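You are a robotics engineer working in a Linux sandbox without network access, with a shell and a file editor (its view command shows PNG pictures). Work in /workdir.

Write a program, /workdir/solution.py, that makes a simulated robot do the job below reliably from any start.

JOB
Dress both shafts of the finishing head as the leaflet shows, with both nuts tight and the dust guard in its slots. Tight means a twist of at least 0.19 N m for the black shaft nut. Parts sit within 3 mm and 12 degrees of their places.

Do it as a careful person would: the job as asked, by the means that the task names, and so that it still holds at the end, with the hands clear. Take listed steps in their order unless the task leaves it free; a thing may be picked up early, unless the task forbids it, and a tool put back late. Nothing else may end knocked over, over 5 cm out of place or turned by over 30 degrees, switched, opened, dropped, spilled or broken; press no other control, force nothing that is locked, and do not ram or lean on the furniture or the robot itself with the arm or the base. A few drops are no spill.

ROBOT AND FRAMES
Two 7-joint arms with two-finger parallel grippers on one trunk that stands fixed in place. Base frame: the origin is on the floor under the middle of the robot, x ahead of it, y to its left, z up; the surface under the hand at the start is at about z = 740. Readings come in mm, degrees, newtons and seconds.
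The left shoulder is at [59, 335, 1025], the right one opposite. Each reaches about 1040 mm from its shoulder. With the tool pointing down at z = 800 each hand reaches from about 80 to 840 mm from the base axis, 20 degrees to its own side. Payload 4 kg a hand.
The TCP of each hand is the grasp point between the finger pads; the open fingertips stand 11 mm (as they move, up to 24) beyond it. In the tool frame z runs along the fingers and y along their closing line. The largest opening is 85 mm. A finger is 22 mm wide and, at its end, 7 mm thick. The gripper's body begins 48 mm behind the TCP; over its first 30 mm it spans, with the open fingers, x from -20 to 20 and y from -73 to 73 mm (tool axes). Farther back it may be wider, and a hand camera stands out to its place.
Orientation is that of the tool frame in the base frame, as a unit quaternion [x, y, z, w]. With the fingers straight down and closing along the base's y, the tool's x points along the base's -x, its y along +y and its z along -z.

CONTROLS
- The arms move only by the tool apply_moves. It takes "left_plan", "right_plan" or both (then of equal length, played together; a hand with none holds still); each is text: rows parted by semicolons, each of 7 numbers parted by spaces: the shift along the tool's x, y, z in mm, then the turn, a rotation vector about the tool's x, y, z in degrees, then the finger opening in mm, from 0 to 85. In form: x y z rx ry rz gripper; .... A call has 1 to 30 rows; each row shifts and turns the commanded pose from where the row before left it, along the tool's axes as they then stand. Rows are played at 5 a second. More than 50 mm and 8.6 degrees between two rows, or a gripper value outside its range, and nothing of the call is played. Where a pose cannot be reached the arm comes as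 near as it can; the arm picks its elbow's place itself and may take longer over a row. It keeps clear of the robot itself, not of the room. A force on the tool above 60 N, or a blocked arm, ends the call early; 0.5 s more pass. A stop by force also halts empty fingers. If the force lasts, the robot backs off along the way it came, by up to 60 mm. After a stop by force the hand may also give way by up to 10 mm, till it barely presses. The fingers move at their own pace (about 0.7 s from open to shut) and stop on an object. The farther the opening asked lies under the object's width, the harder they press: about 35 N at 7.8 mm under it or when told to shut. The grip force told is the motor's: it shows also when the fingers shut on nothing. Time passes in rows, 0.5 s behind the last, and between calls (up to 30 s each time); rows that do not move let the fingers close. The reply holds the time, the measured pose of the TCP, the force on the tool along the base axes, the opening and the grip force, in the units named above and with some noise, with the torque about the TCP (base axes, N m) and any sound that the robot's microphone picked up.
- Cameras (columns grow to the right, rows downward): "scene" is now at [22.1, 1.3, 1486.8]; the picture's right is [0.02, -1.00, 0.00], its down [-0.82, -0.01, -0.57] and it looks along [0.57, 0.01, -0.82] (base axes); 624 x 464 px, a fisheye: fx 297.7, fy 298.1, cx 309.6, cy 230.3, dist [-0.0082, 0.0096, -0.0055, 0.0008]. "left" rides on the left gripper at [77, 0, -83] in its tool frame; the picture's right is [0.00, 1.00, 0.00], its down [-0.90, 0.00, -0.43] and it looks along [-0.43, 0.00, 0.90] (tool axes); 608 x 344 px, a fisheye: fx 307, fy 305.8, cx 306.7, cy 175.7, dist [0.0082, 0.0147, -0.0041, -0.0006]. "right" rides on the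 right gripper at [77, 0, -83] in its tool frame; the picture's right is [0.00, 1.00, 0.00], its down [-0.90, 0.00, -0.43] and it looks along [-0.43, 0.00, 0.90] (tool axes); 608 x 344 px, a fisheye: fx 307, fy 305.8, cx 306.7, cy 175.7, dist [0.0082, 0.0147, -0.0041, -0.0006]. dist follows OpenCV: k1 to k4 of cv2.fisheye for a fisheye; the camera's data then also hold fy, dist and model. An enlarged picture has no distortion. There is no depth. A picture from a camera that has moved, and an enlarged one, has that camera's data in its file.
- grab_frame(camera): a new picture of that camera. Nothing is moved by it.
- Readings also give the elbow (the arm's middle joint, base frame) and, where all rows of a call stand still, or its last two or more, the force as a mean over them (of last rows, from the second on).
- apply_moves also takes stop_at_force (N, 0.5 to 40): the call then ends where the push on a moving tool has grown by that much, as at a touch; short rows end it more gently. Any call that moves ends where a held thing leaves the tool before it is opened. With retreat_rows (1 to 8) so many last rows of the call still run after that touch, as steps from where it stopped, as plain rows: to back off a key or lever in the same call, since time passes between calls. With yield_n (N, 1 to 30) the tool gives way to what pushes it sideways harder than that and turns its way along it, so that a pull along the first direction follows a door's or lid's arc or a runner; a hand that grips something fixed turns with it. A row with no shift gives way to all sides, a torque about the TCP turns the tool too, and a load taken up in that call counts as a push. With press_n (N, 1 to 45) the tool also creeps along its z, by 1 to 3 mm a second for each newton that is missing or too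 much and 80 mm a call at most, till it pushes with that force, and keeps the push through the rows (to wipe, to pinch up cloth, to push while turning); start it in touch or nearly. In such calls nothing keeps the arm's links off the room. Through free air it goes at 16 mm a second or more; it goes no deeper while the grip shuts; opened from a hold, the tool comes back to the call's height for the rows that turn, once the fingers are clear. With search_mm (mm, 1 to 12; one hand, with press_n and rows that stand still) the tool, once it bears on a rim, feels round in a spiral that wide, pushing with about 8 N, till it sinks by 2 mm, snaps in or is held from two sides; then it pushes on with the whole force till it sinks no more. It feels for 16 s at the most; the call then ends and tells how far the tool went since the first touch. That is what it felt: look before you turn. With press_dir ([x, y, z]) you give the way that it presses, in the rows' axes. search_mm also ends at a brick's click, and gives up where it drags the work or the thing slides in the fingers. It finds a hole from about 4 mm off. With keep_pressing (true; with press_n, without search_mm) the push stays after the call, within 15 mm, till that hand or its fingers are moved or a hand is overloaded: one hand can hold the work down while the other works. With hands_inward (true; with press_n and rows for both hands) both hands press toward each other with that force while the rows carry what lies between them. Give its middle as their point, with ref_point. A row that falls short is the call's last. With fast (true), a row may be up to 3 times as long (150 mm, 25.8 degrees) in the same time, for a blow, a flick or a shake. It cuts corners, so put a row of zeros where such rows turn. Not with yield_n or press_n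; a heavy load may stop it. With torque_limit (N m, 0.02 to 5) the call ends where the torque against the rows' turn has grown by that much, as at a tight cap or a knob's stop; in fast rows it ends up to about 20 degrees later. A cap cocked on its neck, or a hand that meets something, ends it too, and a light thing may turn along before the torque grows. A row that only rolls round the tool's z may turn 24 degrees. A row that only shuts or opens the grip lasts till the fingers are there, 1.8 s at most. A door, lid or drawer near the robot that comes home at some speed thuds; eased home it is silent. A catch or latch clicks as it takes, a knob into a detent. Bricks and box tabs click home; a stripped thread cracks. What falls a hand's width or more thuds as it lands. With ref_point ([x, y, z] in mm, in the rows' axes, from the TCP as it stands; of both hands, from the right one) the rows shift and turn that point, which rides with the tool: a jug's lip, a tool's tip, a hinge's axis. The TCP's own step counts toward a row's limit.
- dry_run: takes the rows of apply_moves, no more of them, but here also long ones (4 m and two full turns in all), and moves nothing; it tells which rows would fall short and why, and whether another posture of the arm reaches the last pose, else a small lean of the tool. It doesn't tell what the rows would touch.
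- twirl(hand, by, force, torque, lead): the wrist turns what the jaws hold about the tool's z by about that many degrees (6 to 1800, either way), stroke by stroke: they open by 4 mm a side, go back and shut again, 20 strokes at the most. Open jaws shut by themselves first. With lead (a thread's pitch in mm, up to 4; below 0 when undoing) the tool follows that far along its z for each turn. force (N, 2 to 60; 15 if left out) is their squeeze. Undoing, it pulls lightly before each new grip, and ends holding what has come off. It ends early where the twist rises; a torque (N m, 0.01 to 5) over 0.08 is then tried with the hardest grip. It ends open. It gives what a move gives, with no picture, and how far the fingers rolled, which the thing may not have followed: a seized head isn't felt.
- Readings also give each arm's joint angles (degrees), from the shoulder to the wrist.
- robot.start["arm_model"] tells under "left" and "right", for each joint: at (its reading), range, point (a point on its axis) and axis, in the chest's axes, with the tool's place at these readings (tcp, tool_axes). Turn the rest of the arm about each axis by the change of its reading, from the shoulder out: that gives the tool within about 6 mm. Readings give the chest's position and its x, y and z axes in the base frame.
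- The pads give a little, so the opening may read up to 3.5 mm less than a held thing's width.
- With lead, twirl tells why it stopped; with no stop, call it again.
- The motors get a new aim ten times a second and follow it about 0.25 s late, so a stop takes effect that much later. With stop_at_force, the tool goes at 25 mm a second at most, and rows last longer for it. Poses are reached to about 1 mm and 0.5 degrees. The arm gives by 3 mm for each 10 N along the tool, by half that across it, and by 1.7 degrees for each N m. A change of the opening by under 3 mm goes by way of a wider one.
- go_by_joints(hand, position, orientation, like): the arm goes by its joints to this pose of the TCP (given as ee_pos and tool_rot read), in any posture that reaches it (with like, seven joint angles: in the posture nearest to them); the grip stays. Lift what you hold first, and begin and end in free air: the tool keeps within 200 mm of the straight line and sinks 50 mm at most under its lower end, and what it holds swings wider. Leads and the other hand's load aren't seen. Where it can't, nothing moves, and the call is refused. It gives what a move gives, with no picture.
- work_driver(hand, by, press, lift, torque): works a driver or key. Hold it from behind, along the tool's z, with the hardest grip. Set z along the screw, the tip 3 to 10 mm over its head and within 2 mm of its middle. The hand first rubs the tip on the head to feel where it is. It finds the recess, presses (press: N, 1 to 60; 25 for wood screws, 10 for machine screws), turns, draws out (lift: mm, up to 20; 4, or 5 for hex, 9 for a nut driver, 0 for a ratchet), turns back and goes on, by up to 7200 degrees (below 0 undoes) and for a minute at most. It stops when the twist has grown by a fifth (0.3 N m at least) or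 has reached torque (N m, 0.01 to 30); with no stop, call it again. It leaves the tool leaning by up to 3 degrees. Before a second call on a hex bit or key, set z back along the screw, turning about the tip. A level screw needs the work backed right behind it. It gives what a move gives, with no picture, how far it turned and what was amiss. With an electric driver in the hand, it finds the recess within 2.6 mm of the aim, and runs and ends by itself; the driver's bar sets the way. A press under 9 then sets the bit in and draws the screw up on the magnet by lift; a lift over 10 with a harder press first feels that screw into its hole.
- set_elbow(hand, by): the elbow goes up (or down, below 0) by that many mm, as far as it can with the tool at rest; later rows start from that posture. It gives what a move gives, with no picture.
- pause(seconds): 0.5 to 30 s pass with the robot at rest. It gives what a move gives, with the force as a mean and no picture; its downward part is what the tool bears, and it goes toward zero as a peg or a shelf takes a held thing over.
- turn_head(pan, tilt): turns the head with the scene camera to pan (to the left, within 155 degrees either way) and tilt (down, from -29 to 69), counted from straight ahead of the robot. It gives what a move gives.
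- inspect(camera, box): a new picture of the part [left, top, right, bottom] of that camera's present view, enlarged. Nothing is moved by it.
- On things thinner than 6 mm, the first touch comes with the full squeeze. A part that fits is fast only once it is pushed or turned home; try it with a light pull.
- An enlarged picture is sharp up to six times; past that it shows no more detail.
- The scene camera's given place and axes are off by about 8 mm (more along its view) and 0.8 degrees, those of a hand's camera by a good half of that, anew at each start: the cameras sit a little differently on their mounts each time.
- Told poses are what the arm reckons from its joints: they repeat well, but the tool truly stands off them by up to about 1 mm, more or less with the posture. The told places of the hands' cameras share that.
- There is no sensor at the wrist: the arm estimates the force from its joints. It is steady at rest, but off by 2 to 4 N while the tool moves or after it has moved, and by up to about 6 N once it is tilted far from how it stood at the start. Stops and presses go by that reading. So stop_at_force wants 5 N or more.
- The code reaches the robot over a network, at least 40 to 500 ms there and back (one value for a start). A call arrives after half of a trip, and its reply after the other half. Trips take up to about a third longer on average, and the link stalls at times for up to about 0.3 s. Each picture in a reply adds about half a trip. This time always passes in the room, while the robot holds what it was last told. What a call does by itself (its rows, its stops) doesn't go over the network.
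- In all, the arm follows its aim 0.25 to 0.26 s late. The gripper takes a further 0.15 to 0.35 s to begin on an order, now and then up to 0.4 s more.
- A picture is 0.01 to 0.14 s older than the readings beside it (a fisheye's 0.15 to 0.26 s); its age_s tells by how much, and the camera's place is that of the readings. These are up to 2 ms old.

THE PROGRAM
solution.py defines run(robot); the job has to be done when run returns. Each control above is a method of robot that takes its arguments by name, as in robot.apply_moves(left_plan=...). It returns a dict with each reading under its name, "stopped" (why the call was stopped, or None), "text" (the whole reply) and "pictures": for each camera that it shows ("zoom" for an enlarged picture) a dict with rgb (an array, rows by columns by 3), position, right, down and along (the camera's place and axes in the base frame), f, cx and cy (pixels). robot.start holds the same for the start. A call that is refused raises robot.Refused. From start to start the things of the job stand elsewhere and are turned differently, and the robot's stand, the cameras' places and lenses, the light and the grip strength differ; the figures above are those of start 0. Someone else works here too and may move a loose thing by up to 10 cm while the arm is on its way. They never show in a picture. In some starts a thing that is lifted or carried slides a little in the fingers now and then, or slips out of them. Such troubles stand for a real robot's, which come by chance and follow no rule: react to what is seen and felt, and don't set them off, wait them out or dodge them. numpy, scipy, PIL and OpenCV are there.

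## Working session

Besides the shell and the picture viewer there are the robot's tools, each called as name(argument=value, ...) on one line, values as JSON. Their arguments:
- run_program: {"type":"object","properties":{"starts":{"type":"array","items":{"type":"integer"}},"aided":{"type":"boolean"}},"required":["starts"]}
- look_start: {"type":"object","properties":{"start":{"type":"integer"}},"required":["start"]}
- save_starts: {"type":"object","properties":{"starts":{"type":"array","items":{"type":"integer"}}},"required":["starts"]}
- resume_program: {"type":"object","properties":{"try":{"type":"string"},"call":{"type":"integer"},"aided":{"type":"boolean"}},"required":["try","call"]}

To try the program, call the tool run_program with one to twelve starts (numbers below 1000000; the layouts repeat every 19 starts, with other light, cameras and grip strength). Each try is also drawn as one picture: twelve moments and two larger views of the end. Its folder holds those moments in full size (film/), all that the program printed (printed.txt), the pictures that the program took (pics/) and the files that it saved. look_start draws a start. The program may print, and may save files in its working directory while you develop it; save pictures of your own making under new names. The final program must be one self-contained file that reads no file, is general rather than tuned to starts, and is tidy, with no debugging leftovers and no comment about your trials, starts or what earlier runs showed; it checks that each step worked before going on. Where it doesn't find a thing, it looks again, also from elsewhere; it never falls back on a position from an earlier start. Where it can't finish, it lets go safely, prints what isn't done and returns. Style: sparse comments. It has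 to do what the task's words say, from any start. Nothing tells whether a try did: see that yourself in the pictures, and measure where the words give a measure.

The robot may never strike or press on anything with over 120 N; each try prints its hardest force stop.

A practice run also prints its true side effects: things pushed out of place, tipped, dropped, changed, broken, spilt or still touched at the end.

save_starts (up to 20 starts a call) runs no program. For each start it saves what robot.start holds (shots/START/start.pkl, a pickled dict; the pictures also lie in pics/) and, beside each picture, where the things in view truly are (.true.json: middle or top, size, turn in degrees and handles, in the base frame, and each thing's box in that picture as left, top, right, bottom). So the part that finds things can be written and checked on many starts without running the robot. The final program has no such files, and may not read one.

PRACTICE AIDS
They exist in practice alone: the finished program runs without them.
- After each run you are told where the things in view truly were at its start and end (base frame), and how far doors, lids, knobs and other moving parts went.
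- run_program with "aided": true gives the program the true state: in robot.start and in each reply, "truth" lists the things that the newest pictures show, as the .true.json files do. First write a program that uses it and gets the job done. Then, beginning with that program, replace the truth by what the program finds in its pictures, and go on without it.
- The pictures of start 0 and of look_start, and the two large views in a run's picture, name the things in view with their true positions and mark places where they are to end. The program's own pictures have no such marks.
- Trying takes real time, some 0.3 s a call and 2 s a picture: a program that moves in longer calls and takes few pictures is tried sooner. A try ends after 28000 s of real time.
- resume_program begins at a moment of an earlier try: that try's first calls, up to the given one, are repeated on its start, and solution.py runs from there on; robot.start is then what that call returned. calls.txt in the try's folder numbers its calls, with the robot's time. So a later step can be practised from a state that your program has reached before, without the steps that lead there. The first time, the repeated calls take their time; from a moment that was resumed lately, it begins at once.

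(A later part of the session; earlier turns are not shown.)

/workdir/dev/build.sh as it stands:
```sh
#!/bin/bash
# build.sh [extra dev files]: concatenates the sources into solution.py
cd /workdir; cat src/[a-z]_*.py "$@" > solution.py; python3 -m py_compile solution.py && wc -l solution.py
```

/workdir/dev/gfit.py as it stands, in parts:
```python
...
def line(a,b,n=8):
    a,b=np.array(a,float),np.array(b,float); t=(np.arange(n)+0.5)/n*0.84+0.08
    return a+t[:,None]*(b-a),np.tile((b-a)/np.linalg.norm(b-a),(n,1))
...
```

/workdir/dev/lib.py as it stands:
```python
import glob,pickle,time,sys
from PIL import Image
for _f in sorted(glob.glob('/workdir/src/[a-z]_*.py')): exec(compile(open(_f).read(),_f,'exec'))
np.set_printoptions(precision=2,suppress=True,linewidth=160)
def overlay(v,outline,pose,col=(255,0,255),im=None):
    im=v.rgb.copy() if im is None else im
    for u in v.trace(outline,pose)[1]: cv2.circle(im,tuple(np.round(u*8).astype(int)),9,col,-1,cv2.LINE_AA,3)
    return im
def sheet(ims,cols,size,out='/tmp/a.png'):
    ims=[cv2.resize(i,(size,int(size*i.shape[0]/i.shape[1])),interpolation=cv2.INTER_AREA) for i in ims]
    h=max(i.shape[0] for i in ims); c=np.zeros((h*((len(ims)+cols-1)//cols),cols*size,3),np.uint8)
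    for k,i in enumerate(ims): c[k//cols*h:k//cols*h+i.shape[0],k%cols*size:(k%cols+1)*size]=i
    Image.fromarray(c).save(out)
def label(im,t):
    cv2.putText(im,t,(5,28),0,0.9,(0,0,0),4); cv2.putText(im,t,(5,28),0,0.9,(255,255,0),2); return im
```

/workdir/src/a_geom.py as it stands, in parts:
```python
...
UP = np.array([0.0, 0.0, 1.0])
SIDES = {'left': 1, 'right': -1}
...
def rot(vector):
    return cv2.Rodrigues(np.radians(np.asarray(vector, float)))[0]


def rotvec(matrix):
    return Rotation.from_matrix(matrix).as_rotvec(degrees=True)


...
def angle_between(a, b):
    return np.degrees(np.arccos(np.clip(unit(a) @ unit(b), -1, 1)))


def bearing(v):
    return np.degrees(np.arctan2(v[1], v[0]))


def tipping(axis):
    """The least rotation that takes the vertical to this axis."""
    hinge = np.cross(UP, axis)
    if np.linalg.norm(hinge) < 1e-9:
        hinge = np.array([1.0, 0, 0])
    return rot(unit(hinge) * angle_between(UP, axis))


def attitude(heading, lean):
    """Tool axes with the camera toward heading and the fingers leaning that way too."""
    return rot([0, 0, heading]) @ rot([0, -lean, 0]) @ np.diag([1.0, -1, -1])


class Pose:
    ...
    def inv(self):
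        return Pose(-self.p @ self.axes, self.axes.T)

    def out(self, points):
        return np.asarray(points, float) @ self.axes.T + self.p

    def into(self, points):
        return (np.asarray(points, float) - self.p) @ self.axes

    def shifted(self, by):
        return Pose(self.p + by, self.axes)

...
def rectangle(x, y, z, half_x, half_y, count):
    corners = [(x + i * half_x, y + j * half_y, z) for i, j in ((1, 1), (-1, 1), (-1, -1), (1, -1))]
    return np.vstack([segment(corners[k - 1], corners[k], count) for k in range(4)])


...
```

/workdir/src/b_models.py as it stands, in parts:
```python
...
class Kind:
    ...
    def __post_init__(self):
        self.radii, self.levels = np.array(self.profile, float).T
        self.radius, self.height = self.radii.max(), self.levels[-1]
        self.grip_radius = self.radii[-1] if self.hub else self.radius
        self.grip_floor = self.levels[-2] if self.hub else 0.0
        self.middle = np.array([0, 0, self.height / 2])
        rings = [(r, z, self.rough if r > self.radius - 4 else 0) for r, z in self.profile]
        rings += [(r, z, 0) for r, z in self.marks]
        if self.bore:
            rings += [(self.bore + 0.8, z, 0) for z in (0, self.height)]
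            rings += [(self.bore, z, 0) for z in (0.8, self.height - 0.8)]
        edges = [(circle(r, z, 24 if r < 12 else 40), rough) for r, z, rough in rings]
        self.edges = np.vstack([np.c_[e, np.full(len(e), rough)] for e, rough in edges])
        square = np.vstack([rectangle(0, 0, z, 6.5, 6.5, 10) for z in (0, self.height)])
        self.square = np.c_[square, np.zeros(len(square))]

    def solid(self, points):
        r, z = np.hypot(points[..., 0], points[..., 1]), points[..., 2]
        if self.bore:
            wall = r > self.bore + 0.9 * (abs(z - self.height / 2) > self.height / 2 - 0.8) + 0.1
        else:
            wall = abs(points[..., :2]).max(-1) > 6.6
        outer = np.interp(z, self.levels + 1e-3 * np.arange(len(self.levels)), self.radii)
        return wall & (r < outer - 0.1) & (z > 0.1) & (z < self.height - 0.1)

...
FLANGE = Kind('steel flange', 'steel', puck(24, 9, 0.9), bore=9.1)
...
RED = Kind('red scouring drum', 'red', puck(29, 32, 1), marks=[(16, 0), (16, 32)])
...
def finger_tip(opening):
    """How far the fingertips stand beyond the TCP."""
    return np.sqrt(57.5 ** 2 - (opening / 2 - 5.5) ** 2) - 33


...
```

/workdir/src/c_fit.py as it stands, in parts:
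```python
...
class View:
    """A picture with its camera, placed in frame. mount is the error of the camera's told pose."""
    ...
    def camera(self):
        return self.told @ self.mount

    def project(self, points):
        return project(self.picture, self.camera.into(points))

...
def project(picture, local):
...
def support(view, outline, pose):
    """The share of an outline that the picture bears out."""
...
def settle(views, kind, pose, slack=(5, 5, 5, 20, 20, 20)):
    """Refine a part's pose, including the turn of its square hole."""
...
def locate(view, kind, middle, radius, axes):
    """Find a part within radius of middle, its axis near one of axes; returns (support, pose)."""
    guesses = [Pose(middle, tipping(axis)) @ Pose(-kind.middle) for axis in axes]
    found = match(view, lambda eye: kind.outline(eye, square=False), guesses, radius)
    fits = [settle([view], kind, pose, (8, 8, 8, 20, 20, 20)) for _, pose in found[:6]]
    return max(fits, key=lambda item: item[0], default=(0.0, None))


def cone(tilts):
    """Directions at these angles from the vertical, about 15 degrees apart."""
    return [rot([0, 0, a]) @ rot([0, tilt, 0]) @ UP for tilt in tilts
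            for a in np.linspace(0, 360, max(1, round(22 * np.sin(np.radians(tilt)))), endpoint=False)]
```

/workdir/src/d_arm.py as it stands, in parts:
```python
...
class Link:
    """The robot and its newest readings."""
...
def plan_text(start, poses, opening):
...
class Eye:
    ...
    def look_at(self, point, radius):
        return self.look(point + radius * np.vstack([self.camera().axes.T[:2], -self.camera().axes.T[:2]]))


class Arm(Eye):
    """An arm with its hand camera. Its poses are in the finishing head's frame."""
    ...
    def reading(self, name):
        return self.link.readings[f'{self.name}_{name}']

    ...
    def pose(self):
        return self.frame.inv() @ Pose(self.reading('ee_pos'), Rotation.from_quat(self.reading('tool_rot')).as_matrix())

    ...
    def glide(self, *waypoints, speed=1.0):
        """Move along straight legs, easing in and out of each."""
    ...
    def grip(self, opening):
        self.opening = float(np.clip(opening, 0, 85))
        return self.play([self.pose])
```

```bash
cd /workdir; cat runs/009_start3/printed.txt | cut -c1-330; ls runs/009_start3 runs/009_start3/pics
```

```text
 t 5.6 p [-99.4 200.  279.7] F [0.7, 0.9, -0.6] w 85.3 0.1 stop None []
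[  6.3  -5.9 -17.9 122.2   0.5  33.7  -4.6]
[ 0.6   0.   -0.3   0.02  0.2  -0.4 ]
pause [ 0.7   0.   -0.4  -0.09  0.22 -0.43]
pause [ 0.7   0.   -0.4  -0.09  0.22 -0.43]
zero [ 0.6  -0.1  -0.3   0.01  0.23  0.08]
zero [ 0.7  -0.1  -0.3   0.01  0.23  0.08]
corr [-0.1   0.2  -0.2   0.12  0.21  0.11]
corr [-0.8  -0.6  -0.1  -0.07 -0.26 -0.4 ]
corr [ 0.6  -0.1   0.   -0.07 -0.23  0.08]
 t 12.5 p [-99.4 199.9 279.9] F [1.1, 0.1, -0.7] w 85.3 0.1 stop None ['left hand out of reach, approached as far as the arm can: row 1']
[  6.2  -6.2 -18.2 122.6   1.1  33.   -5.7] [ 0.6  -0.1  -0.1  -0.07 -0.23  0.08] [13.9, 340.9, 1443.0]
[ 71.6   23.49  32.35 110.24  16.67  13.28 -40.54]
[-0.24  0.41 -1.27  0.21  0.22  0.34] [-0.34  0.21 -0.37  0.19  0.08  0.33] [ 48.8  21.8   1.5 109.2  53.9  21.1 -74.2]
[-13.55  33.62 -45.38 103.91 -18.15  26.68  68.3 ]
[ 0.93  0.25  0.23 -0.24  0.07  0.02] [ 0.43  0.15  0.23 -0.22  0.09 -0.43] [-26.6  52.4 -78.2 103.2  44.1  33.3  14.9]
[  3.26  34.32 -29.62  73.31   1.39  73.84  81.56]
[ 0.12  0.51  0.26  0.07 -0.06  0.3 ] [ 0.12  0.41  0.56  0.22 -0.09  0.3 ] [-13.7  54.5 -82.7  72.5  42.4  85.2  51.8]
[ 82.15  42.75  45.54  84.96  12.69  56.45 -88.48]
[-0.16  3.37  1.83  1.12  1.65 -8.6 ] [-0.16  3.57  1.83  1.12  1.65 -8.6 ] [  55.9   33.8    0.3   89.    45.4   61.6 -105.4]
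None
[ 0.6   0.21  0.32 -0.22  0.14  0.01] [ 0.7   0.31  0.02 -0.17  0.13 -0.09] [  58.    22.6   -6.4  141.3  125.1   46.2 -162.3]
[ 1.31  0.11 -0.06] [ 0.   -0.    0.17] [ 4.89 -0.58 11.42] [ 0.15  0.14 -0.16] [0.87, 0.84, 0.82, 0.69, 0.74]
0.6565261882453456 [-11.67 168.53  -4.61] [-12.8  167.93   4.06] [-0.4   0.32 -0.13]
[ 0.47  0.07 24.76  0.01 -0.05  0.11]
down t 42.8 p [-14.69 173.24  23.86] F [0.0, 1.8, 0.0] w 62.4 0.0 stop None []
[-0.33  0.07 -0.44  0.07  0.04  0.09]
grip t 44.0 p [-14.49 173.34  23.86] F [1.6, 1.6, 1.0] w 48.1 27.3 stop None []
[-0.13  0.17 -0.44  0.11 -0.03 -0.15]
lift t 45.3 p [-14.29 172.74  74.36] F [0.7, -0.1, -0.7] w 48.1 27.2 stop None []
hover t 47.5 p [-15.3  168.24 223.06] F [-0.5, 1.4, -1.2] w 38.4 0.1 stop stopped in row 8 (left hand): the held thing left the tool; the commanded pose is now the measured one ['stopped in row 8 (left hand): the held thing left the tool; the commanded pose is now the measured one']
in hand 0.3462647527767344 [-1.95  1.02  0.61] [ 5.16 -0.96  4.13]
[-0.59 -0.32  0.11  0.3   0.07 -0.14]
[ 0.42  0.78  0.21 -0.3  -0.31 -0.21]
in 171 t 52.2 p [  1.31  73.09 200.76] F [0.3, 1.2, 0.0] w 38.4 0.1 stop None []
[ 0.11 -1.22 -0.39  0.21  0.06  0.13]
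in 161 t 53.2 p [  0.82  74.99 191.16] F [2.4, 1.5, -0.4] w 38.4 0.1 stop None []
[-0.39  0.68  0.01 -0.23  0.31  0.19]
in 151 t 54.4 p [  1.32  74.49 181.46] F [1.4, 1.7, -0.9] w 38.4 0.1 stop None []
[ 0.11  0.18  0.31  0.03 -0.31  0.  ]
in 121 t 56.4 p [  1.22  73.69 150.56] F [0.0, 0.0, 0.1] w 38.4 0.1 stop None []
[ 0.01 -0.62 -0.59  0.35  0.1   0.13]
in 59 t 59.5 p [ 0.72 75.09 89.46] F [1.3, 1.2, -1.1] w 38.4 0.0 stop None []
[-0.49  0.78  0.31 -0.28 -0.19 -0.14]
release t 60.7 p [ 0.62 75.09 89.26] F [2.3, 0.8, -2.0] w 60.5 0.1 stop None []
out t 63.1 p [-31.94 122.89 226.16] F [0.7, 1.4, -1.2] w 60.5 0.1 stop None []
seat 0.1363229682758948 [ 1.53 66.32 35.73] [ 2.74  1.51 -0.04]
0.8438398782855654 [ 12.47 331.28  -0.04] [ 11.69 330.86  16.06] [ -0.02   0.14 -34.83]
[-0.52  0.54 24.57 -0.22  0.27  0.13]
down t 71.8 p [  9.7  333.16  31.76] F [-0.2, 0.9, -1.1] w 72.5 0.1 stop None []
[ 0.77 -0.17 -0.23  0.2  -0.26 -0.06]
grip t 73.0 p [  9.8  333.26  31.86] F [0.4, 0.3, -0.3] w 57.5 25.1 stop None []
[ 0.87 -0.07 -0.13  0.2  -0.26 -0.06]
lift t 74.4 p [  8.3  333.07  82.26] F [0.8, 1.7, -0.8] w 57.5 25.5 stop None []
hover t 79.2 p [ -2.    68.9  225.16] F [-0.7, 1.7, -0.5] w 57.5 25.8 stop None []
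in hand 0.769919724343045 [-2.21 -0.28 -0.23] [-2.18  0.1   1.98]
[-0.64 -0.24 -0.28 -0.06  0.03 -0.05]
[ 0.56 -0.14  0.12 -0.06  0.03 -0.05]
in 171 t 83.8 p [ -0.9   68.   212.86] F [-0.4, 1.3, -0.3] w 57.5 25.9 stop stopped in row 3 (left hand): the force on the tool changed by as much as was asked; the commanded pose now lies on the row's line, as far along as the tool got ["stopped in row 3 (left hand): the force on the tool changed by as much as was asked; the co
[ 0.56  0.36  8.42 -0.21 -0.46  0.12]
release t 85.0 p [ -0.8   68.   212.86] F [-0.1, 0.4, -0.3] w 70.3 0.1 stop None ['heard: thud']
out t 86.7 p [-61.42  60.38 228.96] F [0.4, 1.3, -0.2] w 70.3 0.1 stop None []
seat 0.14420567159211906 [-1.6  67.11 47.47] [-1.27  7.17  7.13]
runs/009_start3:
c1.pkl
c2.pkl
c3.pkl
c4.pkl
c5.pkl
calls.txt
film
film.png
h40.pkl
h49.pkl
p40.pkl
p49.pkl
pics
printed.txt
solution.py
v40.pkl
v49.pkl

runs/009_start3/pics:
000_left.json
000_left.png
000_right.json
000_right.png
000_scene.json
000_scene.png
015_zoom.json
015_zoom.png
018_zoom.json
018_zoom.png
022_zoom.json
022_zoom.png
026_zoom.json
026_zoom.png
029_zoom.json
029_zoom.png
033_zoom.json
033_zoom.png
041_zoom.json
041_zoom.png
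055_zoom.json
055_zoom.png
059_zoom.json
059_zoom.png
068_zoom.json
068_zoom.png
076_zoom.json
076_zoom.png
```

View /workdir/runs/009_start3/film.png

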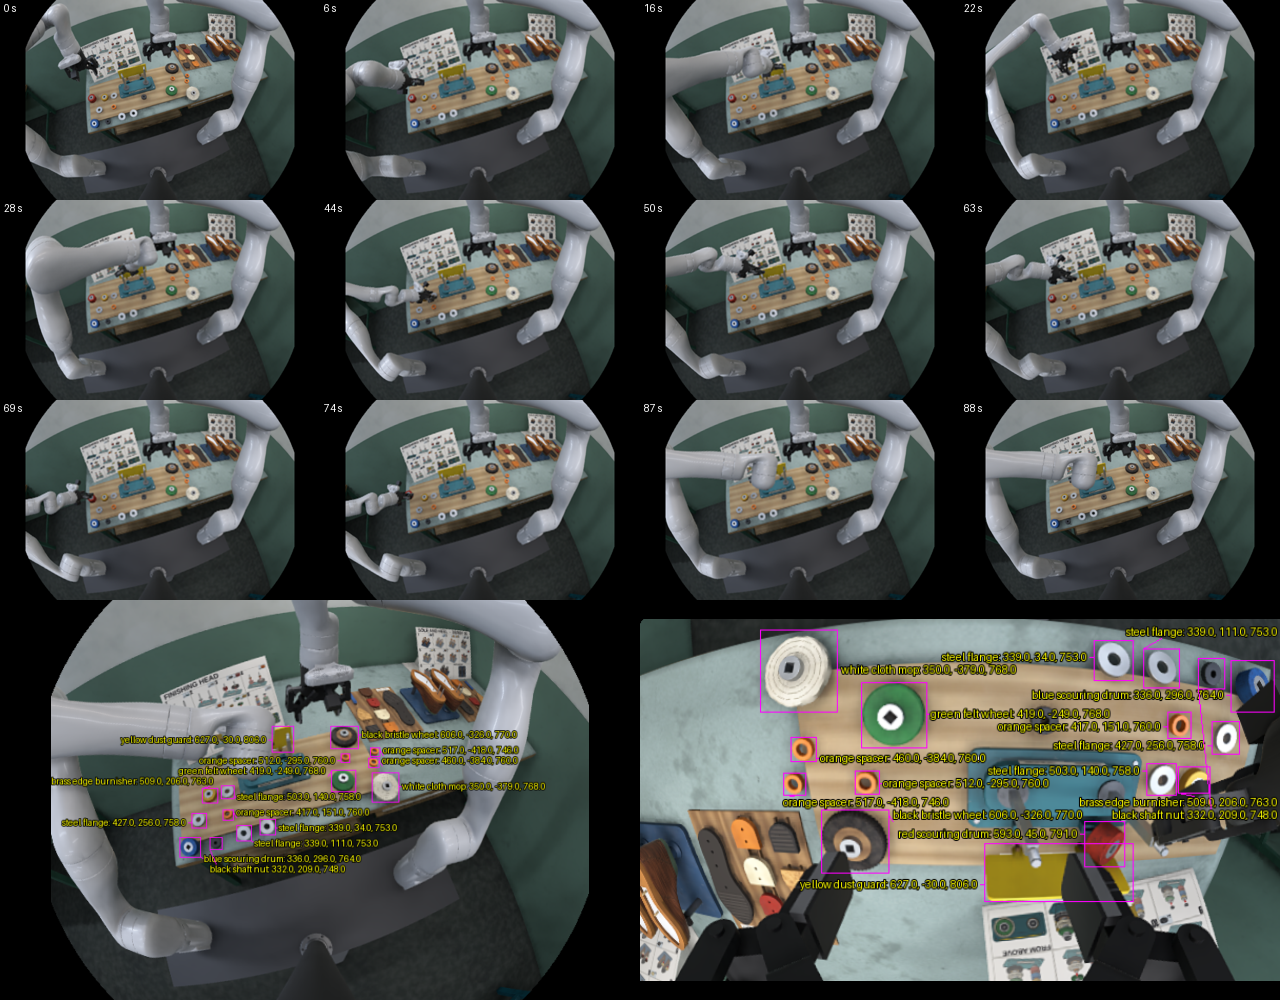

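```bash
cd /workdir; cat > dev/t3.py <<'E'
exec(open('/workdir/dev/lib.py').read())
def load(n):
    pic,p,ax,mp,max_=pickle.load(open(n,'rb'))
    v=View(pic,Pose()); v.told=Pose(p,ax); v.mount=Pose(mp,max_); return v
d='/workdir/runs/009_start3/'
ims=[]
for n in('p40','h40','v40','p49','h49','v49'):
    v=load(d+n+'.pkl'); ims.append(label(overlay(v,head_outline,Pose()),n))
sheet(ims,3,520)
E
python3 dev/t3.py; cat runs/009_start3/calls.txt | sed -n 28,62p | cut -c1-200
```

```text
28 41.2 s apply_moves
29 42.8 s apply_moves
30 44.0 s apply_moves
31 45.3 s apply_moves
32 47.5 s apply_moves
33 48.6 s pause
34 48.7 s inspect
35 50.3 s apply_moves
36 51.1 s apply_moves
37 52.2 s apply_moves
38 53.2 s apply_moves
39 54.4 s apply_moves
40 56.4 s apply_moves
41 59.5 s apply_moves
42 60.7 s apply_moves
43 63.1 s apply_moves
44 64.2 s pause
45 64.3 s inspect
46 67.7 s apply_moves
47 68.8 s pause
48 68.9 s inspect
49 70.2 s apply_moves
50 71.8 s apply_moves
51 73.0 s apply_moves
52 74.4 s apply_moves
53 79.2 s apply_moves
54 80.3 s pause
55 80.4 s inspect
56 81.5 s apply_moves
57 82.2 s apply_moves
58 83.8 s apply_moves
59 85.0 s apply_moves
60 86.7 s apply_moves
61 87.8 s pause
62 87.9 s inspect
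```

View /tmp/a.png

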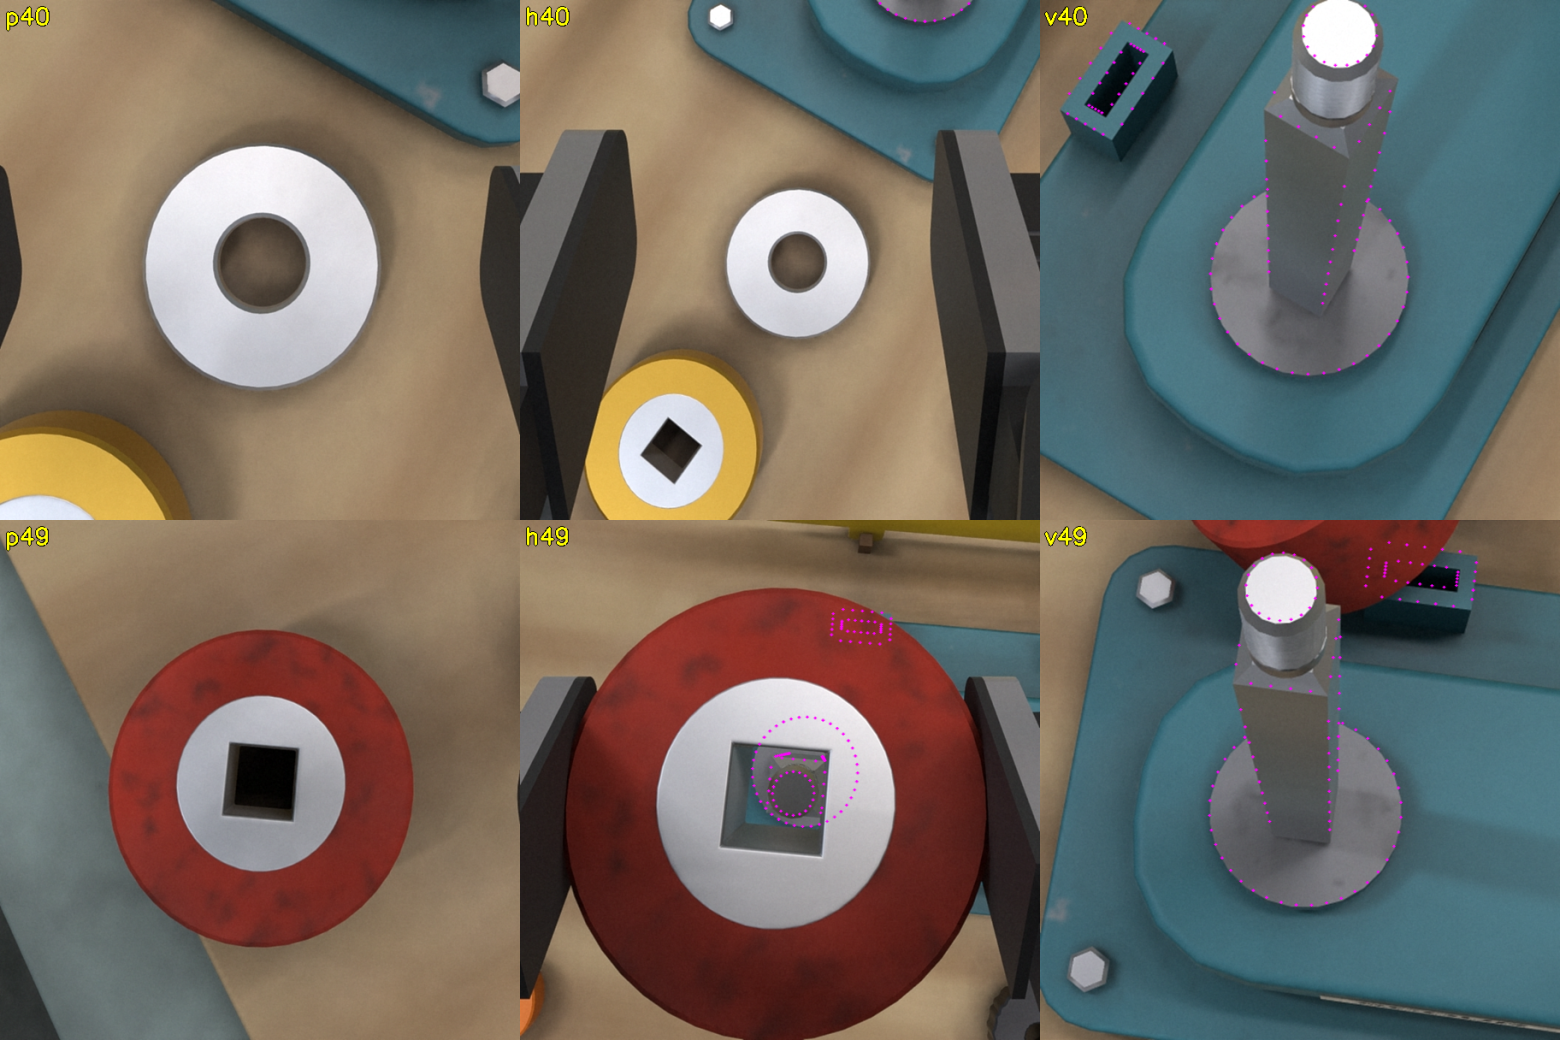

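```bash
cd /workdir; cat > dev/t3.py <<'E'
exec(open('/workdir/dev/lib.py').read())
def load(n):
    pic,p,ax,mp,max_=pickle.load(open(n,'rb'))
    v=View(pic,Pose()); v.told=Pose(p,ax); v.mount=Pose(mp,max_); return v
d='/workdir/runs/009_start3/'
v=load(d+'h49.pkl'); print(v.camera.p, v.camera.z)
ims=[]
for g in ([0,68,193],[-2,68,192]):
    s,p=settle([v],RED,Pose(g)); print(s,p.p,rotvec(p.axes)); ims.append(overlay(v,RED.outline,p,(0,255,0),overlay(v,head_outline,Pose())))
ims[1]=v.rgb[200:450,180:430]
sheet(ims,2,780)
E
python3 dev/t3.py; ls runs/009_start3/film
```

```text
[  8.9   64.17 328.71] [ 0.25  0.03 -0.97]
0.7725735967577015 [  1.75  68.9  194.23] [-0.38  0.25 -2.87]
0.773156084270373 [  1.73  68.9  194.22] [-0.38  0.28 -2.8 ]
00_0s.png
01_6s.png
02_16s.png
03_22s.png
04_28s.png
05_44s.png
06_50s.png
07_63s.png
08_69s.png
09_74s.png
10_87s.png
11_88s.png
```

View /tmp/a.png

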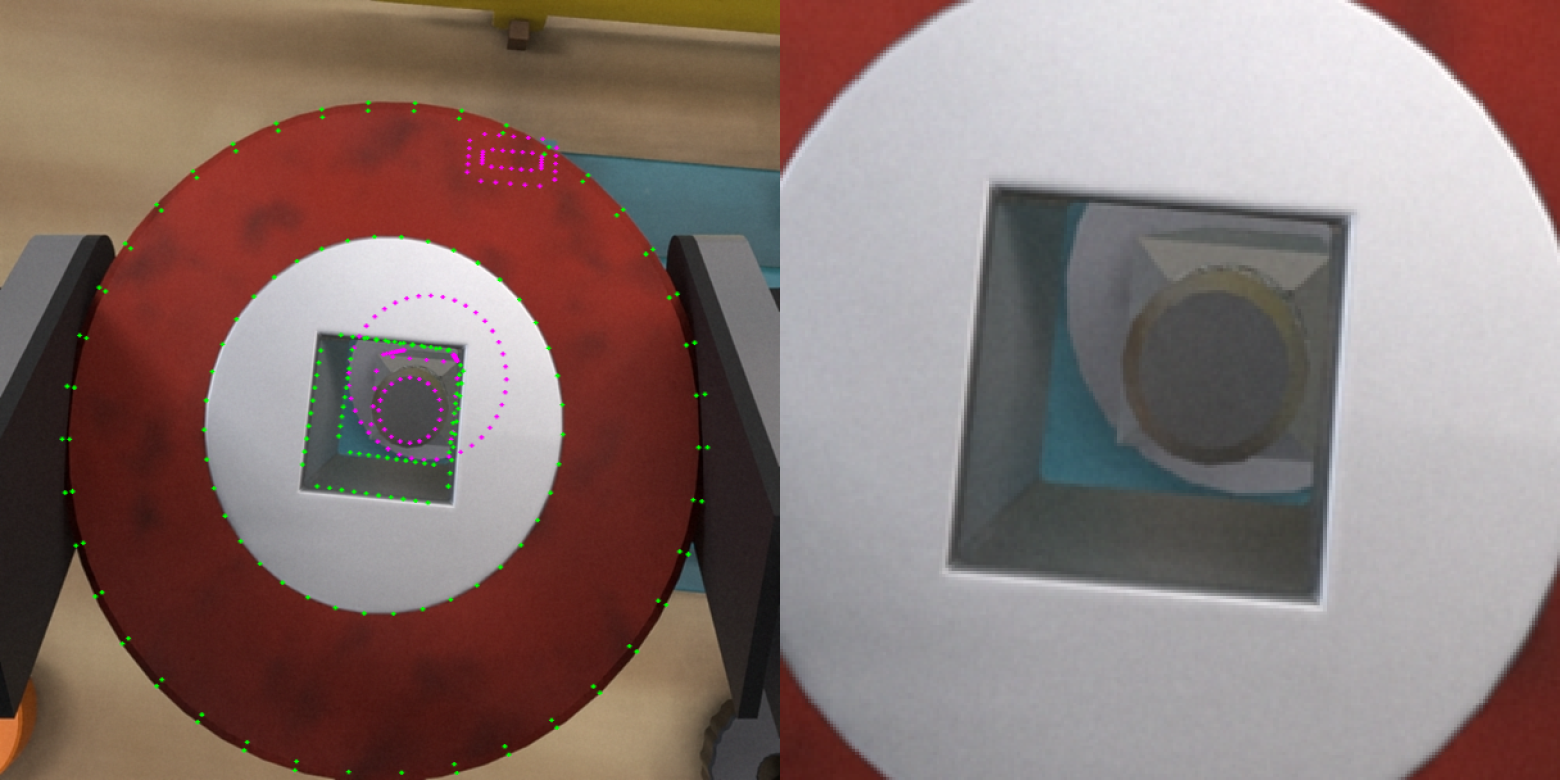

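```bash
cd /workdir; cat >> dev/t3.py <<'E'
st=pickle.load(open('shots/3/start.pkl','rb'))
tool=Pose(st['left_ee_pos'],Rotation.from_quat(st['left_tool_rot']).as_matrix())
lens=tool.inv()@View(st['pictures']['left'],Pose()).told
print(lens.p,rotvec(lens.axes))
t=v.told@lens.inv(); print('tool',t.p,t.z, 'part-tool',p.p-t.p)
E
python3 dev/t3.py; cat runs/009_start3/pics/068_zoom.json
```

```text
[  8.9   64.17 328.71] [ 0.25  0.03 -0.97]
0.7725735967577015 [  1.75  68.9  194.23] [-0.38  0.25 -2.87]
0.773156084270373 [  1.73  68.9  194.22] [-0.38  0.28 -2.8 ]
[ 75.53  -0.22 -83.25] [-19.99 -19.9   88.45]
tool [  0.42  68.82 227.35] [ 0.64  0.06 -0.77] part-tool [  1.31   0.07 -33.12]
{"position": [521.2, 38.8, 1093.6], "right": [0.088, -0.9961, -0.0065], "down": [-0.9649, -0.0836, -0.249], "along": [0.2475, 0.0281, -0.9685], "f": 852.7, "cx": 343.8, "cy": 44.0, "age_s": 0.19}
```

```bash
cd /workdir; cat > dev/xh.py <<'E'


import pickle
from PIL import Image
np.set_printoptions(precision=2,suppress=True,linewidth=160)
def brief(a,r,t=''):
    print(t,'t',r['time_s'],'p',a.pose.p,'F',r[a.name+'_ft_force'],'T',r[a.name+'_ft_torque'],'w',r[a.name+'_width'],r[a.name+'_grip_force'],[l[:230] for l in r['text'].split('\n') if not any(l.startswith(k) for k in('left_','right_','chest','head pan','time_s','left joints','right joints'))])
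def err(a,t):
    p=a.pose; return np.r_[p.p-t.p,rotvec(p.axes@t.axes.T)]
def keep(v,n): pickle.dump((v.picture,v.told.p,v.told.axes,v.mount.p,v.mount.axes),open(n+'.pkl','wb'))
class Fake:
    def __init__(s,robot,start): s.r=robot; s.start=start
    def __getattr__(s,k): return getattr(s.r,k)
def resumed(robot,n=3):
    link=Link(Fake(robot,pickle.load(open('/workdir/shots/%d/start.pkl'%n,'rb')))); a=Arm(link,'left')
    link('pause',seconds=0.5)
    a.frame=Pose([515,-30,754])@Pose([1.31,0.11,-0.06],rot([0,0,.17])); a.mount=Pose([4.89,-.58,11.42],rot([.15,.14,-.16]))
    return link,a
E
cat > dev/x2.py <<'E'
def run(robot):
    print(list(robot.start))
    link,a=resumed(robot); a.opening=48
    s=a.pose; print(s.p)
    for k in range(8):
        r=link('apply_moves',left_plan=plan_text(s,[s.shifted(-2*UP)],48)+';0 0 0 0 0 0 48;0 0 0 0 0 0 48'); brief(a,r,str(k))
        if k in(1,3,7):
            v=a.look_at(a.pose.p-17*UP,40); keep(v,'s%d'%k); sc,p=settle([v],RED,Pose(a.pose.p+[1.3,0,-33.1])); print(sc,p.p,rotvec(p.axes))
        if np.linalg.norm(r['left_ft_force'])>20: break
E
dev/build.sh dev/xh.py dev/x2.py
```

```text
682 solution.py
```

resume_program(try="009_start3", call=57, aided=true)

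```text
start 3: the program ran to its end; ended at 93 s after 12 calls; force stops 0; side effects: finisher coarse is still touched; picture: runs/010_start3/film.png
truly, at the start (base frame, mm): steel flange middle [339.0, 34.0, 753.0], turned 121.0 degrees; red scouring drum middle [527.0, 301.0, 770.0], turned 55.0 degrees; orange spacer middle [417.0, 151.0, 760.0], turned 71.0 degrees; blue scouring drum middle [336.0, 296.0, 764.0], turned -49.0 degrees; orange spacer middle [512.0, -295.0, 760.0], turned 21.0 degrees; brass edge burnisher middle [509.0, 206.0, 763.0], turned -97.0 degrees; steel flange middle [339.0, 111.0, 753.0], turned -156.0 degrees; steel flange middle [503.0, 138.0, 758.0], turned -178.0 degrees; black bristle wheel middle [606.0, -326.0, 770.0], turned 1.0 degrees; orange spacer middle [460.0, -384.0, 760.0], turned 109.0 degrees; white cloth mop middle [350.0, -379.0, 768.0], turned -10.0 degrees; orange spacer middle [517.0, -418.0, 746.0], turned 110.0 degrees; green felt wheel middle [419.0, -249.0, 768.0], turned 136.0 degrees; steel flange middle [427.0, 256.0, 758.0], turned -121.0 degrees; yellow dust guard middle [622.0, -30.0, 806.0], turned -90.0 degrees; black shaft nut middle [332.0, 209.0, 748.0], turned 49.0 degrees
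truly, at the end (base frame, mm): steel flange middle [339.0, 34.0, 753.0], turned 121.0 degrees; red scouring drum middle [517.0, 38.0, 941.0], turned 93.0 degrees; orange spacer middle [417.0, 151.0, 760.0], turned 71.0 degrees; blue scouring drum middle [336.0, 296.0, 764.0], turned -49.0 degrees; orange spacer middle [512.0, -295.0, 760.0], turned 21.0 degrees; brass edge burnisher middle [509.0, 206.0, 763.0], turned -97.0 degrees; steel flange middle [339.0, 111.0, 753.0], turned -156.0 degrees; steel flange middle [503.0, 140.0, 758.0], turned -169.0 degrees; black bristle wheel middle [606.0, -326.0, 770.0], turned 1.0 degrees; orange spacer middle [460.0, -384.0, 760.0], turned 109.0 degrees; white cloth mop middle [350.0, -379.0, 768.0], turned -10.0 degrees; orange spacer middle [517.0, -418.0, 746.0], turned 110.0 degrees; green felt wheel middle [419.0, -249.0, 768.0], turned 136.0 degrees; steel flange middle [427.0, 256.0, 758.0], turned -121.0 degrees; yellow dust guard middle [622.0, -30.0, 806.0], turned -90.0 degrees; black shaft nut middle [332.0, 209.0, 748.0], turned 49.0 degrees
['stopped', 'text', 'time_s', 'left_ee_pos', 'left_tool_rot', 'left_ft_force', 'left_ft_torque', 'left_width', 'left_grip_force', 'left_joint angles', 'left_elbow', 'right_ee_pos', 'right_tool_rot', 'right_ft_force', 'right_ft_torque', 'right_width', 'right_grip_force', 'right_joint angles', 'right_elbow', "left joints allow a turn about the tool's z of", 'chest position', 'chest axes', 'head pan, tilt', 'truth', 'pictures', 'arm_model']
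[ -1.01  67.39 218.26]
0 t 84.5 p [ -0.91  67.29 216.16] F [-1.0, 1.1, -0.7] T [-0.01, -0.33, -0.17] w 57.5 25.0 []
1 t 85.7 p [ -0.91  67.29 214.16] F [-1.1, 1.6, -0.1] T [-0.03, -0.32, -0.09] w 57.5 25.4 []
0.8014736003281849 [  2.69  67.85 182.07] [0.34 0.2  4.93]
2 t 87.1 p [ -1.11  67.69 212.86] F [0.0, 1.6, -0.6] T [0.03, -0.28, -0.13] w 57.5 25.9 []
3 t 88.3 p [ -1.31  67.59 212.56] F [-1.7, 1.8, 1.4] T [0.04, -0.38, -0.12] w 57.5 25.7 []
0.8090969563636587 [  2.13  68.01 180.29] [0.24 0.09 5.22]
4 t 89.7 p [ -1.61  68.3  208.26] F [-2.9, 2.3, -1.0] T [0.01, -0.27, -0.1] w 57.5 25.4 []
5 t 90.9 p [ -1.81  67.8  207.16] F [-1.1, 0.8, -0.5] T [0.0, -0.33, -0.13] w 57.5 25.7 []
6 t 92.0 p [ -1.61  67.7  205.16] F [-3.6, 0.8, 0.1] T [-0.01, -0.33, -0.24] w 57.5 25.6 []
7 t 93.2 p [ -1.61  67.6  203.16] F [-1.4, 1.0, -1.1] T [0.04, -0.37, -0.2] w 57.5 25.7 []
0.7908282189036039 [  1.7   68.25 170.96] [0.34 0.29 5.49]
```

```bash
cd /workdir; cat > dev/t4.py <<'E'
exec(open('/workdir/dev/lib.py').read())
def load(n):
    pic,p,ax,mp,max_=pickle.load(open(n,'rb'))
    v=View(pic,Pose()); v.told=Pose(p,ax); v.mount=Pose(mp,max_); return v
st=pickle.load(open('shots/3/start.pkl','rb'))
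tool=Pose(st['left_ee_pos'],Rotation.from_quat(st['left_tool_rot']).as_matrix())
lens=tool.inv()@View(st['pictures']['left'],Pose()).told
print(st['left_ee_pos'],st['left_tool_rot'],{k:v for k,v in st['pictures']['left'].items() if k!='rgb'})
for n in('009_start3/h49','010_start3/s1','010_start3/s3','010_start3/s7'):
    v=load('runs/'+n+'.pkl'); t=v.told@lens.inv(); print(n,t.p,bearing(t.z),angle_between(t.z,-UP))
    s,p=settle([v],RED,Pose(t.p+[1.3,0,-33.1])); h=t.inv()@p; print('   ',s,p.p,rotvec(p.axes),h.p,rotvec(h.axes))
E
python3 dev/t4.py; cat runs/009_start3/pics/000_left.json
```

```text
[421.1, 184.6, 1093.3] [-0.001, 1.0, -0.001, 0.001] {'position': array([ 345.4,  184.4, 1176.4]), 'right': array([-0.,  1., -0.]), 'down': array([0.9 , 0.  , 0.43]), 'along': array([ 0.43, -0.  , -0.9 ]), 'f': 307.0, 'cx': 306.7, 'cy': 175.7, 'fy': 305.8, 'dist': array([ 0.01,  0.01, -0.  , -0.  ]), 'model': 'fisheye', 'age_s': 0.188}
009_start3/h49 [  0.42  68.82 227.35] 5.422224549395252 39.84788111364395
    0.7720343010415841 [  1.76  68.9  194.23] [-0.38  0.23 -2.92] [-20.19   0.27  26.28] [165.59  11.    60.39]
010_start3/s1 [  1.36  67.36 215.24] 8.586629240782344 40.030896426430445
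    0.8000270002000943 [  2.73  67.86 182.11] [0.35 0.13 5.01] [-20.22   0.13  26.29] [167.83   3.71  61.28]
010_start3/s3 [  0.73  67.57 213.44] 8.54035647166048 40.06021174066763
    0.8086485548621539 [  2.14  68.02 180.32] [0.26 0.07 5.19] [-20.2    0.15  26.28] [167.87   3.45  61.25]
010_start3/s7 [  0.4   67.74 204.14] 8.603258848608318 40.002962898061206
    0.7905629025855033 [  1.75  68.18 171.05] [0.22 0.22 0.41] [-20.21   0.18  26.24] [165.98  10.31  60.66]
{"position": [345.4, 184.4, 1176.4], "right": [-0.0012, 1.0, -0.0008], "down": [0.9023, 0.0014, 0.4312], "along": [0.4312, -0.0003, -0.9023], "f": 307.0, "cx": 306.7, "cy": 175.7, "fy": 305.8, "dist": [0.0082, 0.0147, -0.0041, -0.0006], "model": "fisheye", "age_s": 0.188}
```

```bash
cd /workdir; cat > dev/t4.py <<'E'
exec(open('/workdir/dev/lib.py').read())
def load(n):
    pic,p,ax,mp,max_=pickle.load(open(n,'rb'))
    v=View(pic,Pose()); v.told=Pose(p,ax); v.mount=Pose(mp,max_); return v
ims=[]
for n,g in(('009_start3/p49',[12.4,331.3,0]),('009_start3/h49',[1.7,68.9,194.2]),('010_start3/s1',[2.7,67.9,182.1]),('010_start3/s7',[1.7,68.2,171])):
    v=load('runs/'+n+'.pkl')
    s,p=settle([v],RED,Pose(g))
    # rectify the top face
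    N=500; xs=(np.arange(N)-N/2+.5)/25
    X,Y=np.meshgrid(xs,xs); base=Pose(p.p,tipping(p.z))
    px=v.project(base.out(np.stack([-Y,-X,32+0*X],-1)))
    im=cv2.remap(v.rgb,px[...,0].astype('f'),px[...,1].astype('f'),cv2.INTER_CUBIC)
    best=[]
    for h in np.arange(6.3,7.6,.1):
        f=np.c_[rectangle(0,0,32,h,h,12),np.zeros(48)]
        best.append(max((support(v,lambda e:f,base@Pose(axes=rot([0,0,a]))),round(h,1),a) for a in np.arange(-45,45,.5)))
    print(n,p.p,sorted(best)[::-1][:3])
    for k in range(-9,10): cv2.line(im,(250+25*k,245),(250+25*k,255),(255,0,255)); cv2.line(im,(245,250+25*k),(255,250+25*k),(255,0,255))
    ims.append(im)
sheet(ims,4,400)
for s in range(6):
    st=pickle.load(open('shots/%d/start.pkl'%s,'rb'))
    for side in SIDES:
        tool=Pose(st[side+'_ee_pos'],Rotation.from_quat(st[side+'_tool_rot']).as_matrix())
        lens=tool.inv()@View(st['pictures'][side],Pose()).told; print(s,side,lens.p,rotvec(lens.axes))
E
python3 dev/t4.py
```

```text
009_start3/p49 [ 12.47 331.28  -0.04] [(0.9616627219193722, np.float64(6.6), np.float64(-34.5)), (0.9518254286992636, np.float64(6.7), np.float64(-34.5)), (0.8217615880562542, np.float64(6.5), np.float64(-35.0))]
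009_start3/h49 [  1.76  68.89 194.23] [(0.9743173361842459, np.float64(6.7), np.float64(0.0)), (0.9410886415960329, np.float64(6.8), np.float64(0.0)), (0.8616114876218672, np.float64(6.6), np.float64(-1.0))]
010_start3/s1 [  2.73  67.85 182.11] [(0.9702160777770353, np.float64(6.7), np.float64(3.0)), (0.9377448510757717, np.float64(6.8), np.float64(3.0)), (0.8544837124403403, np.float64(6.6), np.float64(2.0))]
010_start3/s7 [  1.77  68.23 171.02] [(0.9723230553947589, np.float64(6.7), np.float64(3.0)), (0.9284136182494119, np.float64(6.8), np.float64(2.5)), (0.868603125409444, np.float64(6.6), np.float64(2.5))]
0 left [ 77.4  -1.3 -83.2] [-19.93 -19.96  88.33]
0 right [ 77.24  -0.7  -82.05] [-19.95 -19.91  88.36]
1 left [ 77.23  -1.5  -83.45] [-19.87 -19.98  88.47]
1 right [ 76.84  -0.77 -81.95] [-19.84 -19.94  88.41]
2 left [ 77.4  -1.1 -83.7] [-20.   -19.97  88.31]
2 right [ 77.1  -0.6 -82. ] [-20.05 -19.97  88.3 ]
3 left [ 75.53  -0.22 -83.25] [-19.99 -19.9   88.45]
3 right [ 76.5    0.22 -82.2 ] [-20.01 -20.03  88.47]
4 left [ 77.8   0.1 -83.4] [-19.99 -19.88  88.37]
4 right [ 77.6   -0.04 -82.1 ] [-20.   -19.99  88.28]
5 left [ 76.4   -0.83 -83.4 ] [-19.9  -20.04  88.34]
5 right [ 76.4   -0.64 -82.  ] [-19.93 -20.05  88.29]
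```

View /tmp/a.png

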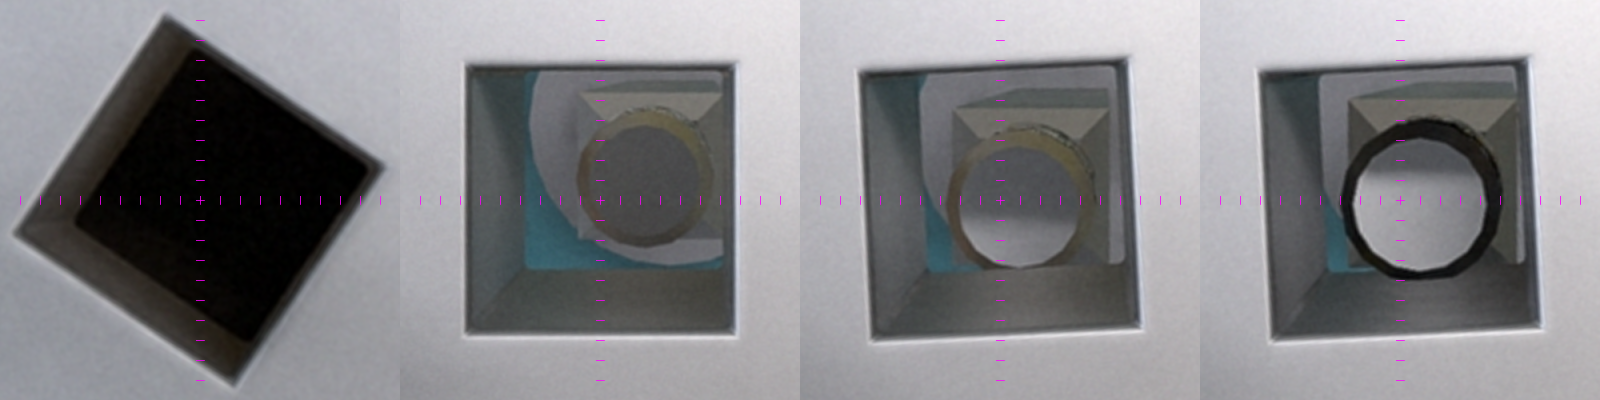

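```bash
cd /workdir; sed -i 's/rectangle(0, 0, z, 6.5, 6.5, 10)/rectangle(0, 0, z, 6.7, 6.7, 10)/; s/max(-1) > 6.6$/max(-1) > 6.8/' src/b_models.py; cat > dev/x2.py <<'E'
def run(robot):
    link,a=resumed(robot); a.opening=38
    def peek(n):
        r0=link('pause',seconds=0.5)
        v=a.look_at(a.pose.out([-11,0,21]),34); keep(v,n); sc,p=settle([v],FLANGE,Pose(a.pose.out([-11,0,finger_tip(48)]))); h=v.tool.inv()@p
        print(n,round(sc,2),h.p,rotvec(p.axes),a.reading('width'),a.reading('grip_force'), 'left_ee_pos' in link.robot.inspect(camera='left',box=[0,0,50,50]) if n=='a' else '')
    peek('a')
    brief(a,a.glide(a.pose.shifted(50*UP))); peek('b')
    link('pause',seconds=3); peek('c')
    for k in range(3):
        brief(a,a.glide(a.pose.shifted(50*UP))); peek('d%d'%k)
E
dev/build.sh dev/xh.py dev/x2.py
```

```text
684 solution.py
```

resume_program(try="009_start3", call=30, aided=true)

```text
start 3: the program ran to its end; ended at 61 s after 19 calls; force stops 0; side effects: none; picture: runs/011_start3/film.png
truly, at the start (base frame, mm): steel flange middle [339.0, 34.0, 753.0], turned 121.0 degrees; red scouring drum middle [527.0, 301.0, 770.0], turned 55.0 degrees; orange spacer middle [417.0, 151.0, 760.0], turned 71.0 degrees; blue scouring drum middle [336.0, 296.0, 764.0], turned -49.0 degrees; orange spacer middle [512.0, -295.0, 760.0], turned 21.0 degrees; brass edge burnisher middle [509.0, 206.0, 763.0], turned -97.0 degrees; steel flange middle [339.0, 111.0, 753.0], turned -156.0 degrees; steel flange middle [503.0, 138.0, 758.0], turned -178.0 degrees; black bristle wheel middle [606.0, -326.0, 770.0], turned 1.0 degrees; orange spacer middle [460.0, -384.0, 760.0], turned 109.0 degrees; white cloth mop middle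 [350.0, -379.0, 768.0], turned -10.0 degrees; orange spacer middle [517.0, -418.0, 746.0], turned 110.0 degrees; green felt wheel middle [419.0, -249.0, 768.0], turned 136.0 degrees; steel flange middle [427.0, 256.0, 758.0], turned -121.0 degrees; yellow dust guard middle [622.0, -30.0, 806.0], turned -90.0 degrees; black shaft nut middle [332.0, 209.0, 748.0], turned 49.0 degrees
truly, at the end (base frame, mm): steel flange middle [339.0, 34.0, 753.0], turned 121.0 degrees; red scouring drum middle [527.0, 301.0, 770.0], turned 55.0 degrees; orange spacer middle [417.0, 151.0, 760.0], turned 71.0 degrees; blue scouring drum middle [336.0, 296.0, 764.0], turned -49.0 degrees; orange spacer middle [512.0, -295.0, 760.0], turned 21.0 degrees; brass edge burnisher middle [509.0, 206.0, 763.0], turned -97.0 degrees; steel flange middle [339.0, 111.0, 753.0], turned -156.0 degrees; steel flange middle [502.0, 139.0, 758.0], turned -170.0 degrees; black bristle wheel middle [606.0, -326.0, 770.0], turned 1.0 degrees; orange spacer middle [460.0, -384.0, 760.0], turned 109.0 degrees; white cloth mop middle [350.0, -379.0, 768.0], turned -10.0 degrees; orange spacer middle [517.0, -418.0, 746.0], turned 110.0 degrees; green felt wheel middle [419.0, -249.0, 768.0], turned 136.0 degrees; steel flange middle [427.0, 256.0, 758.0], turned -121.0 degrees; yellow dust guard middle [622.0, -30.0, 806.0], turned -90.0 degrees; black shaft nut middle [332.0, 209.0, 748.0], turned 49.0 degrees
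a 0.75 [-12.42  -0.17  21.17] [-0.5  -2.85  0.01] 48.1 27.1 False
 t 47.9 p [-14.3  173.13  74.06] F [0.2, 0.6, -2.3] T [0.14, 0.04, 0.01] w 48.1 27.4 []
b 0.72 [-12.71   0.07  21.11] [ 0.75  2.52 -0.04] 48.1 27.8 
c 0.72 [-12.67   0.09  21.11] [ 0.21  2.6  -0.03] 48.1 27.6 
 t 55.3 p [-14.3  173.13 124.46] F [1.4, 2.0, -0.2] T [0.08, 0.22, -0.1] w 38.4 0.1 []
d0 0.15 [-12.93  -1.43  21.24] [ 4.39 -2.29 -0.21] 38.4 0.1 
 t 57.3 p [-14.7  172.83 124.46] F [1.8, 1.1, -0.6] T [0.15, 0.19, -0.11] w 38.4 0.1 ['stopped in row 1 (left hand): the held thing left the tool; the commanded pose is now the measured one']
d1 0.16 [-12.11  -1.58  22.04] [ 2.85 -4.11 -0.01] 38.4 0.1 
 t 60.0 p [-14.6  172.83 174.56] F [1.3, 0.5, -2.1] T [0.11, 0.0, -0.2] w 38.4 0.0 []
d2 0.24 [-9.78  3.06 19.15] [ 7.18  2.94 -1.05] 38.4 0.1
```

```bash
cd /workdir; cat > dev/x2.py <<'E'
def run(robot):
    link,a=resumed(robot); a.opening=62
    def where():
        link('pause',seconds=0.5)
        r=link.robot.inspect(camera='scene',box=[0,0,600,400])
        return min((a.frame.into(t['centre']) for t in r['truth'] if t['name']=='steel flange'),key=lambda c:np.linalg.norm(c[:2]-[-12,168]))
    c=np.array([-12.5,168.3,0])
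    for lean in (0,0,40,40,0,40):
        R=attitude(-60,lean); w=48; a.opening=62
        t=Pose(np.array([c[0],c[1],0.8])-R@[-11 if lean else 0,0,finger_tip(w)],R)
        a.glide(t.shifted(40*UP)); link('pause',seconds=0.5); a.glide(t,speed=0.4); a.grip(38)
        out=[]
        for k in range(4):
            r=a.glide(a.pose.shifted(40*UP)); link('pause',seconds=0.5); out.append((round(a.pose.p[2]-t.p[2]),a.reading('width'),a.reading('grip_force'),'thud' in r['text']))
            if a.reading('grip_force')<5: break
        print(lean,out)
        if a.reading('grip_force')>5:
            a.glide(t.shifted(10*UP),t.shifted(1*UP)); a.grip(62); a.glide(t.shifted(100*UP))
        else:
            a.opening=62; a.glide(t.shifted(100*UP))
        link('pause',seconds=0.5)
        v=a.look_at(c,60); s,p=locate(v,FLANGE,c+FLANGE.middle,25,cone([0])); c=p.p; print(s,c)
E
dev/build.sh dev/xh.py dev/x2.py
```

```text
695 solution.py
```

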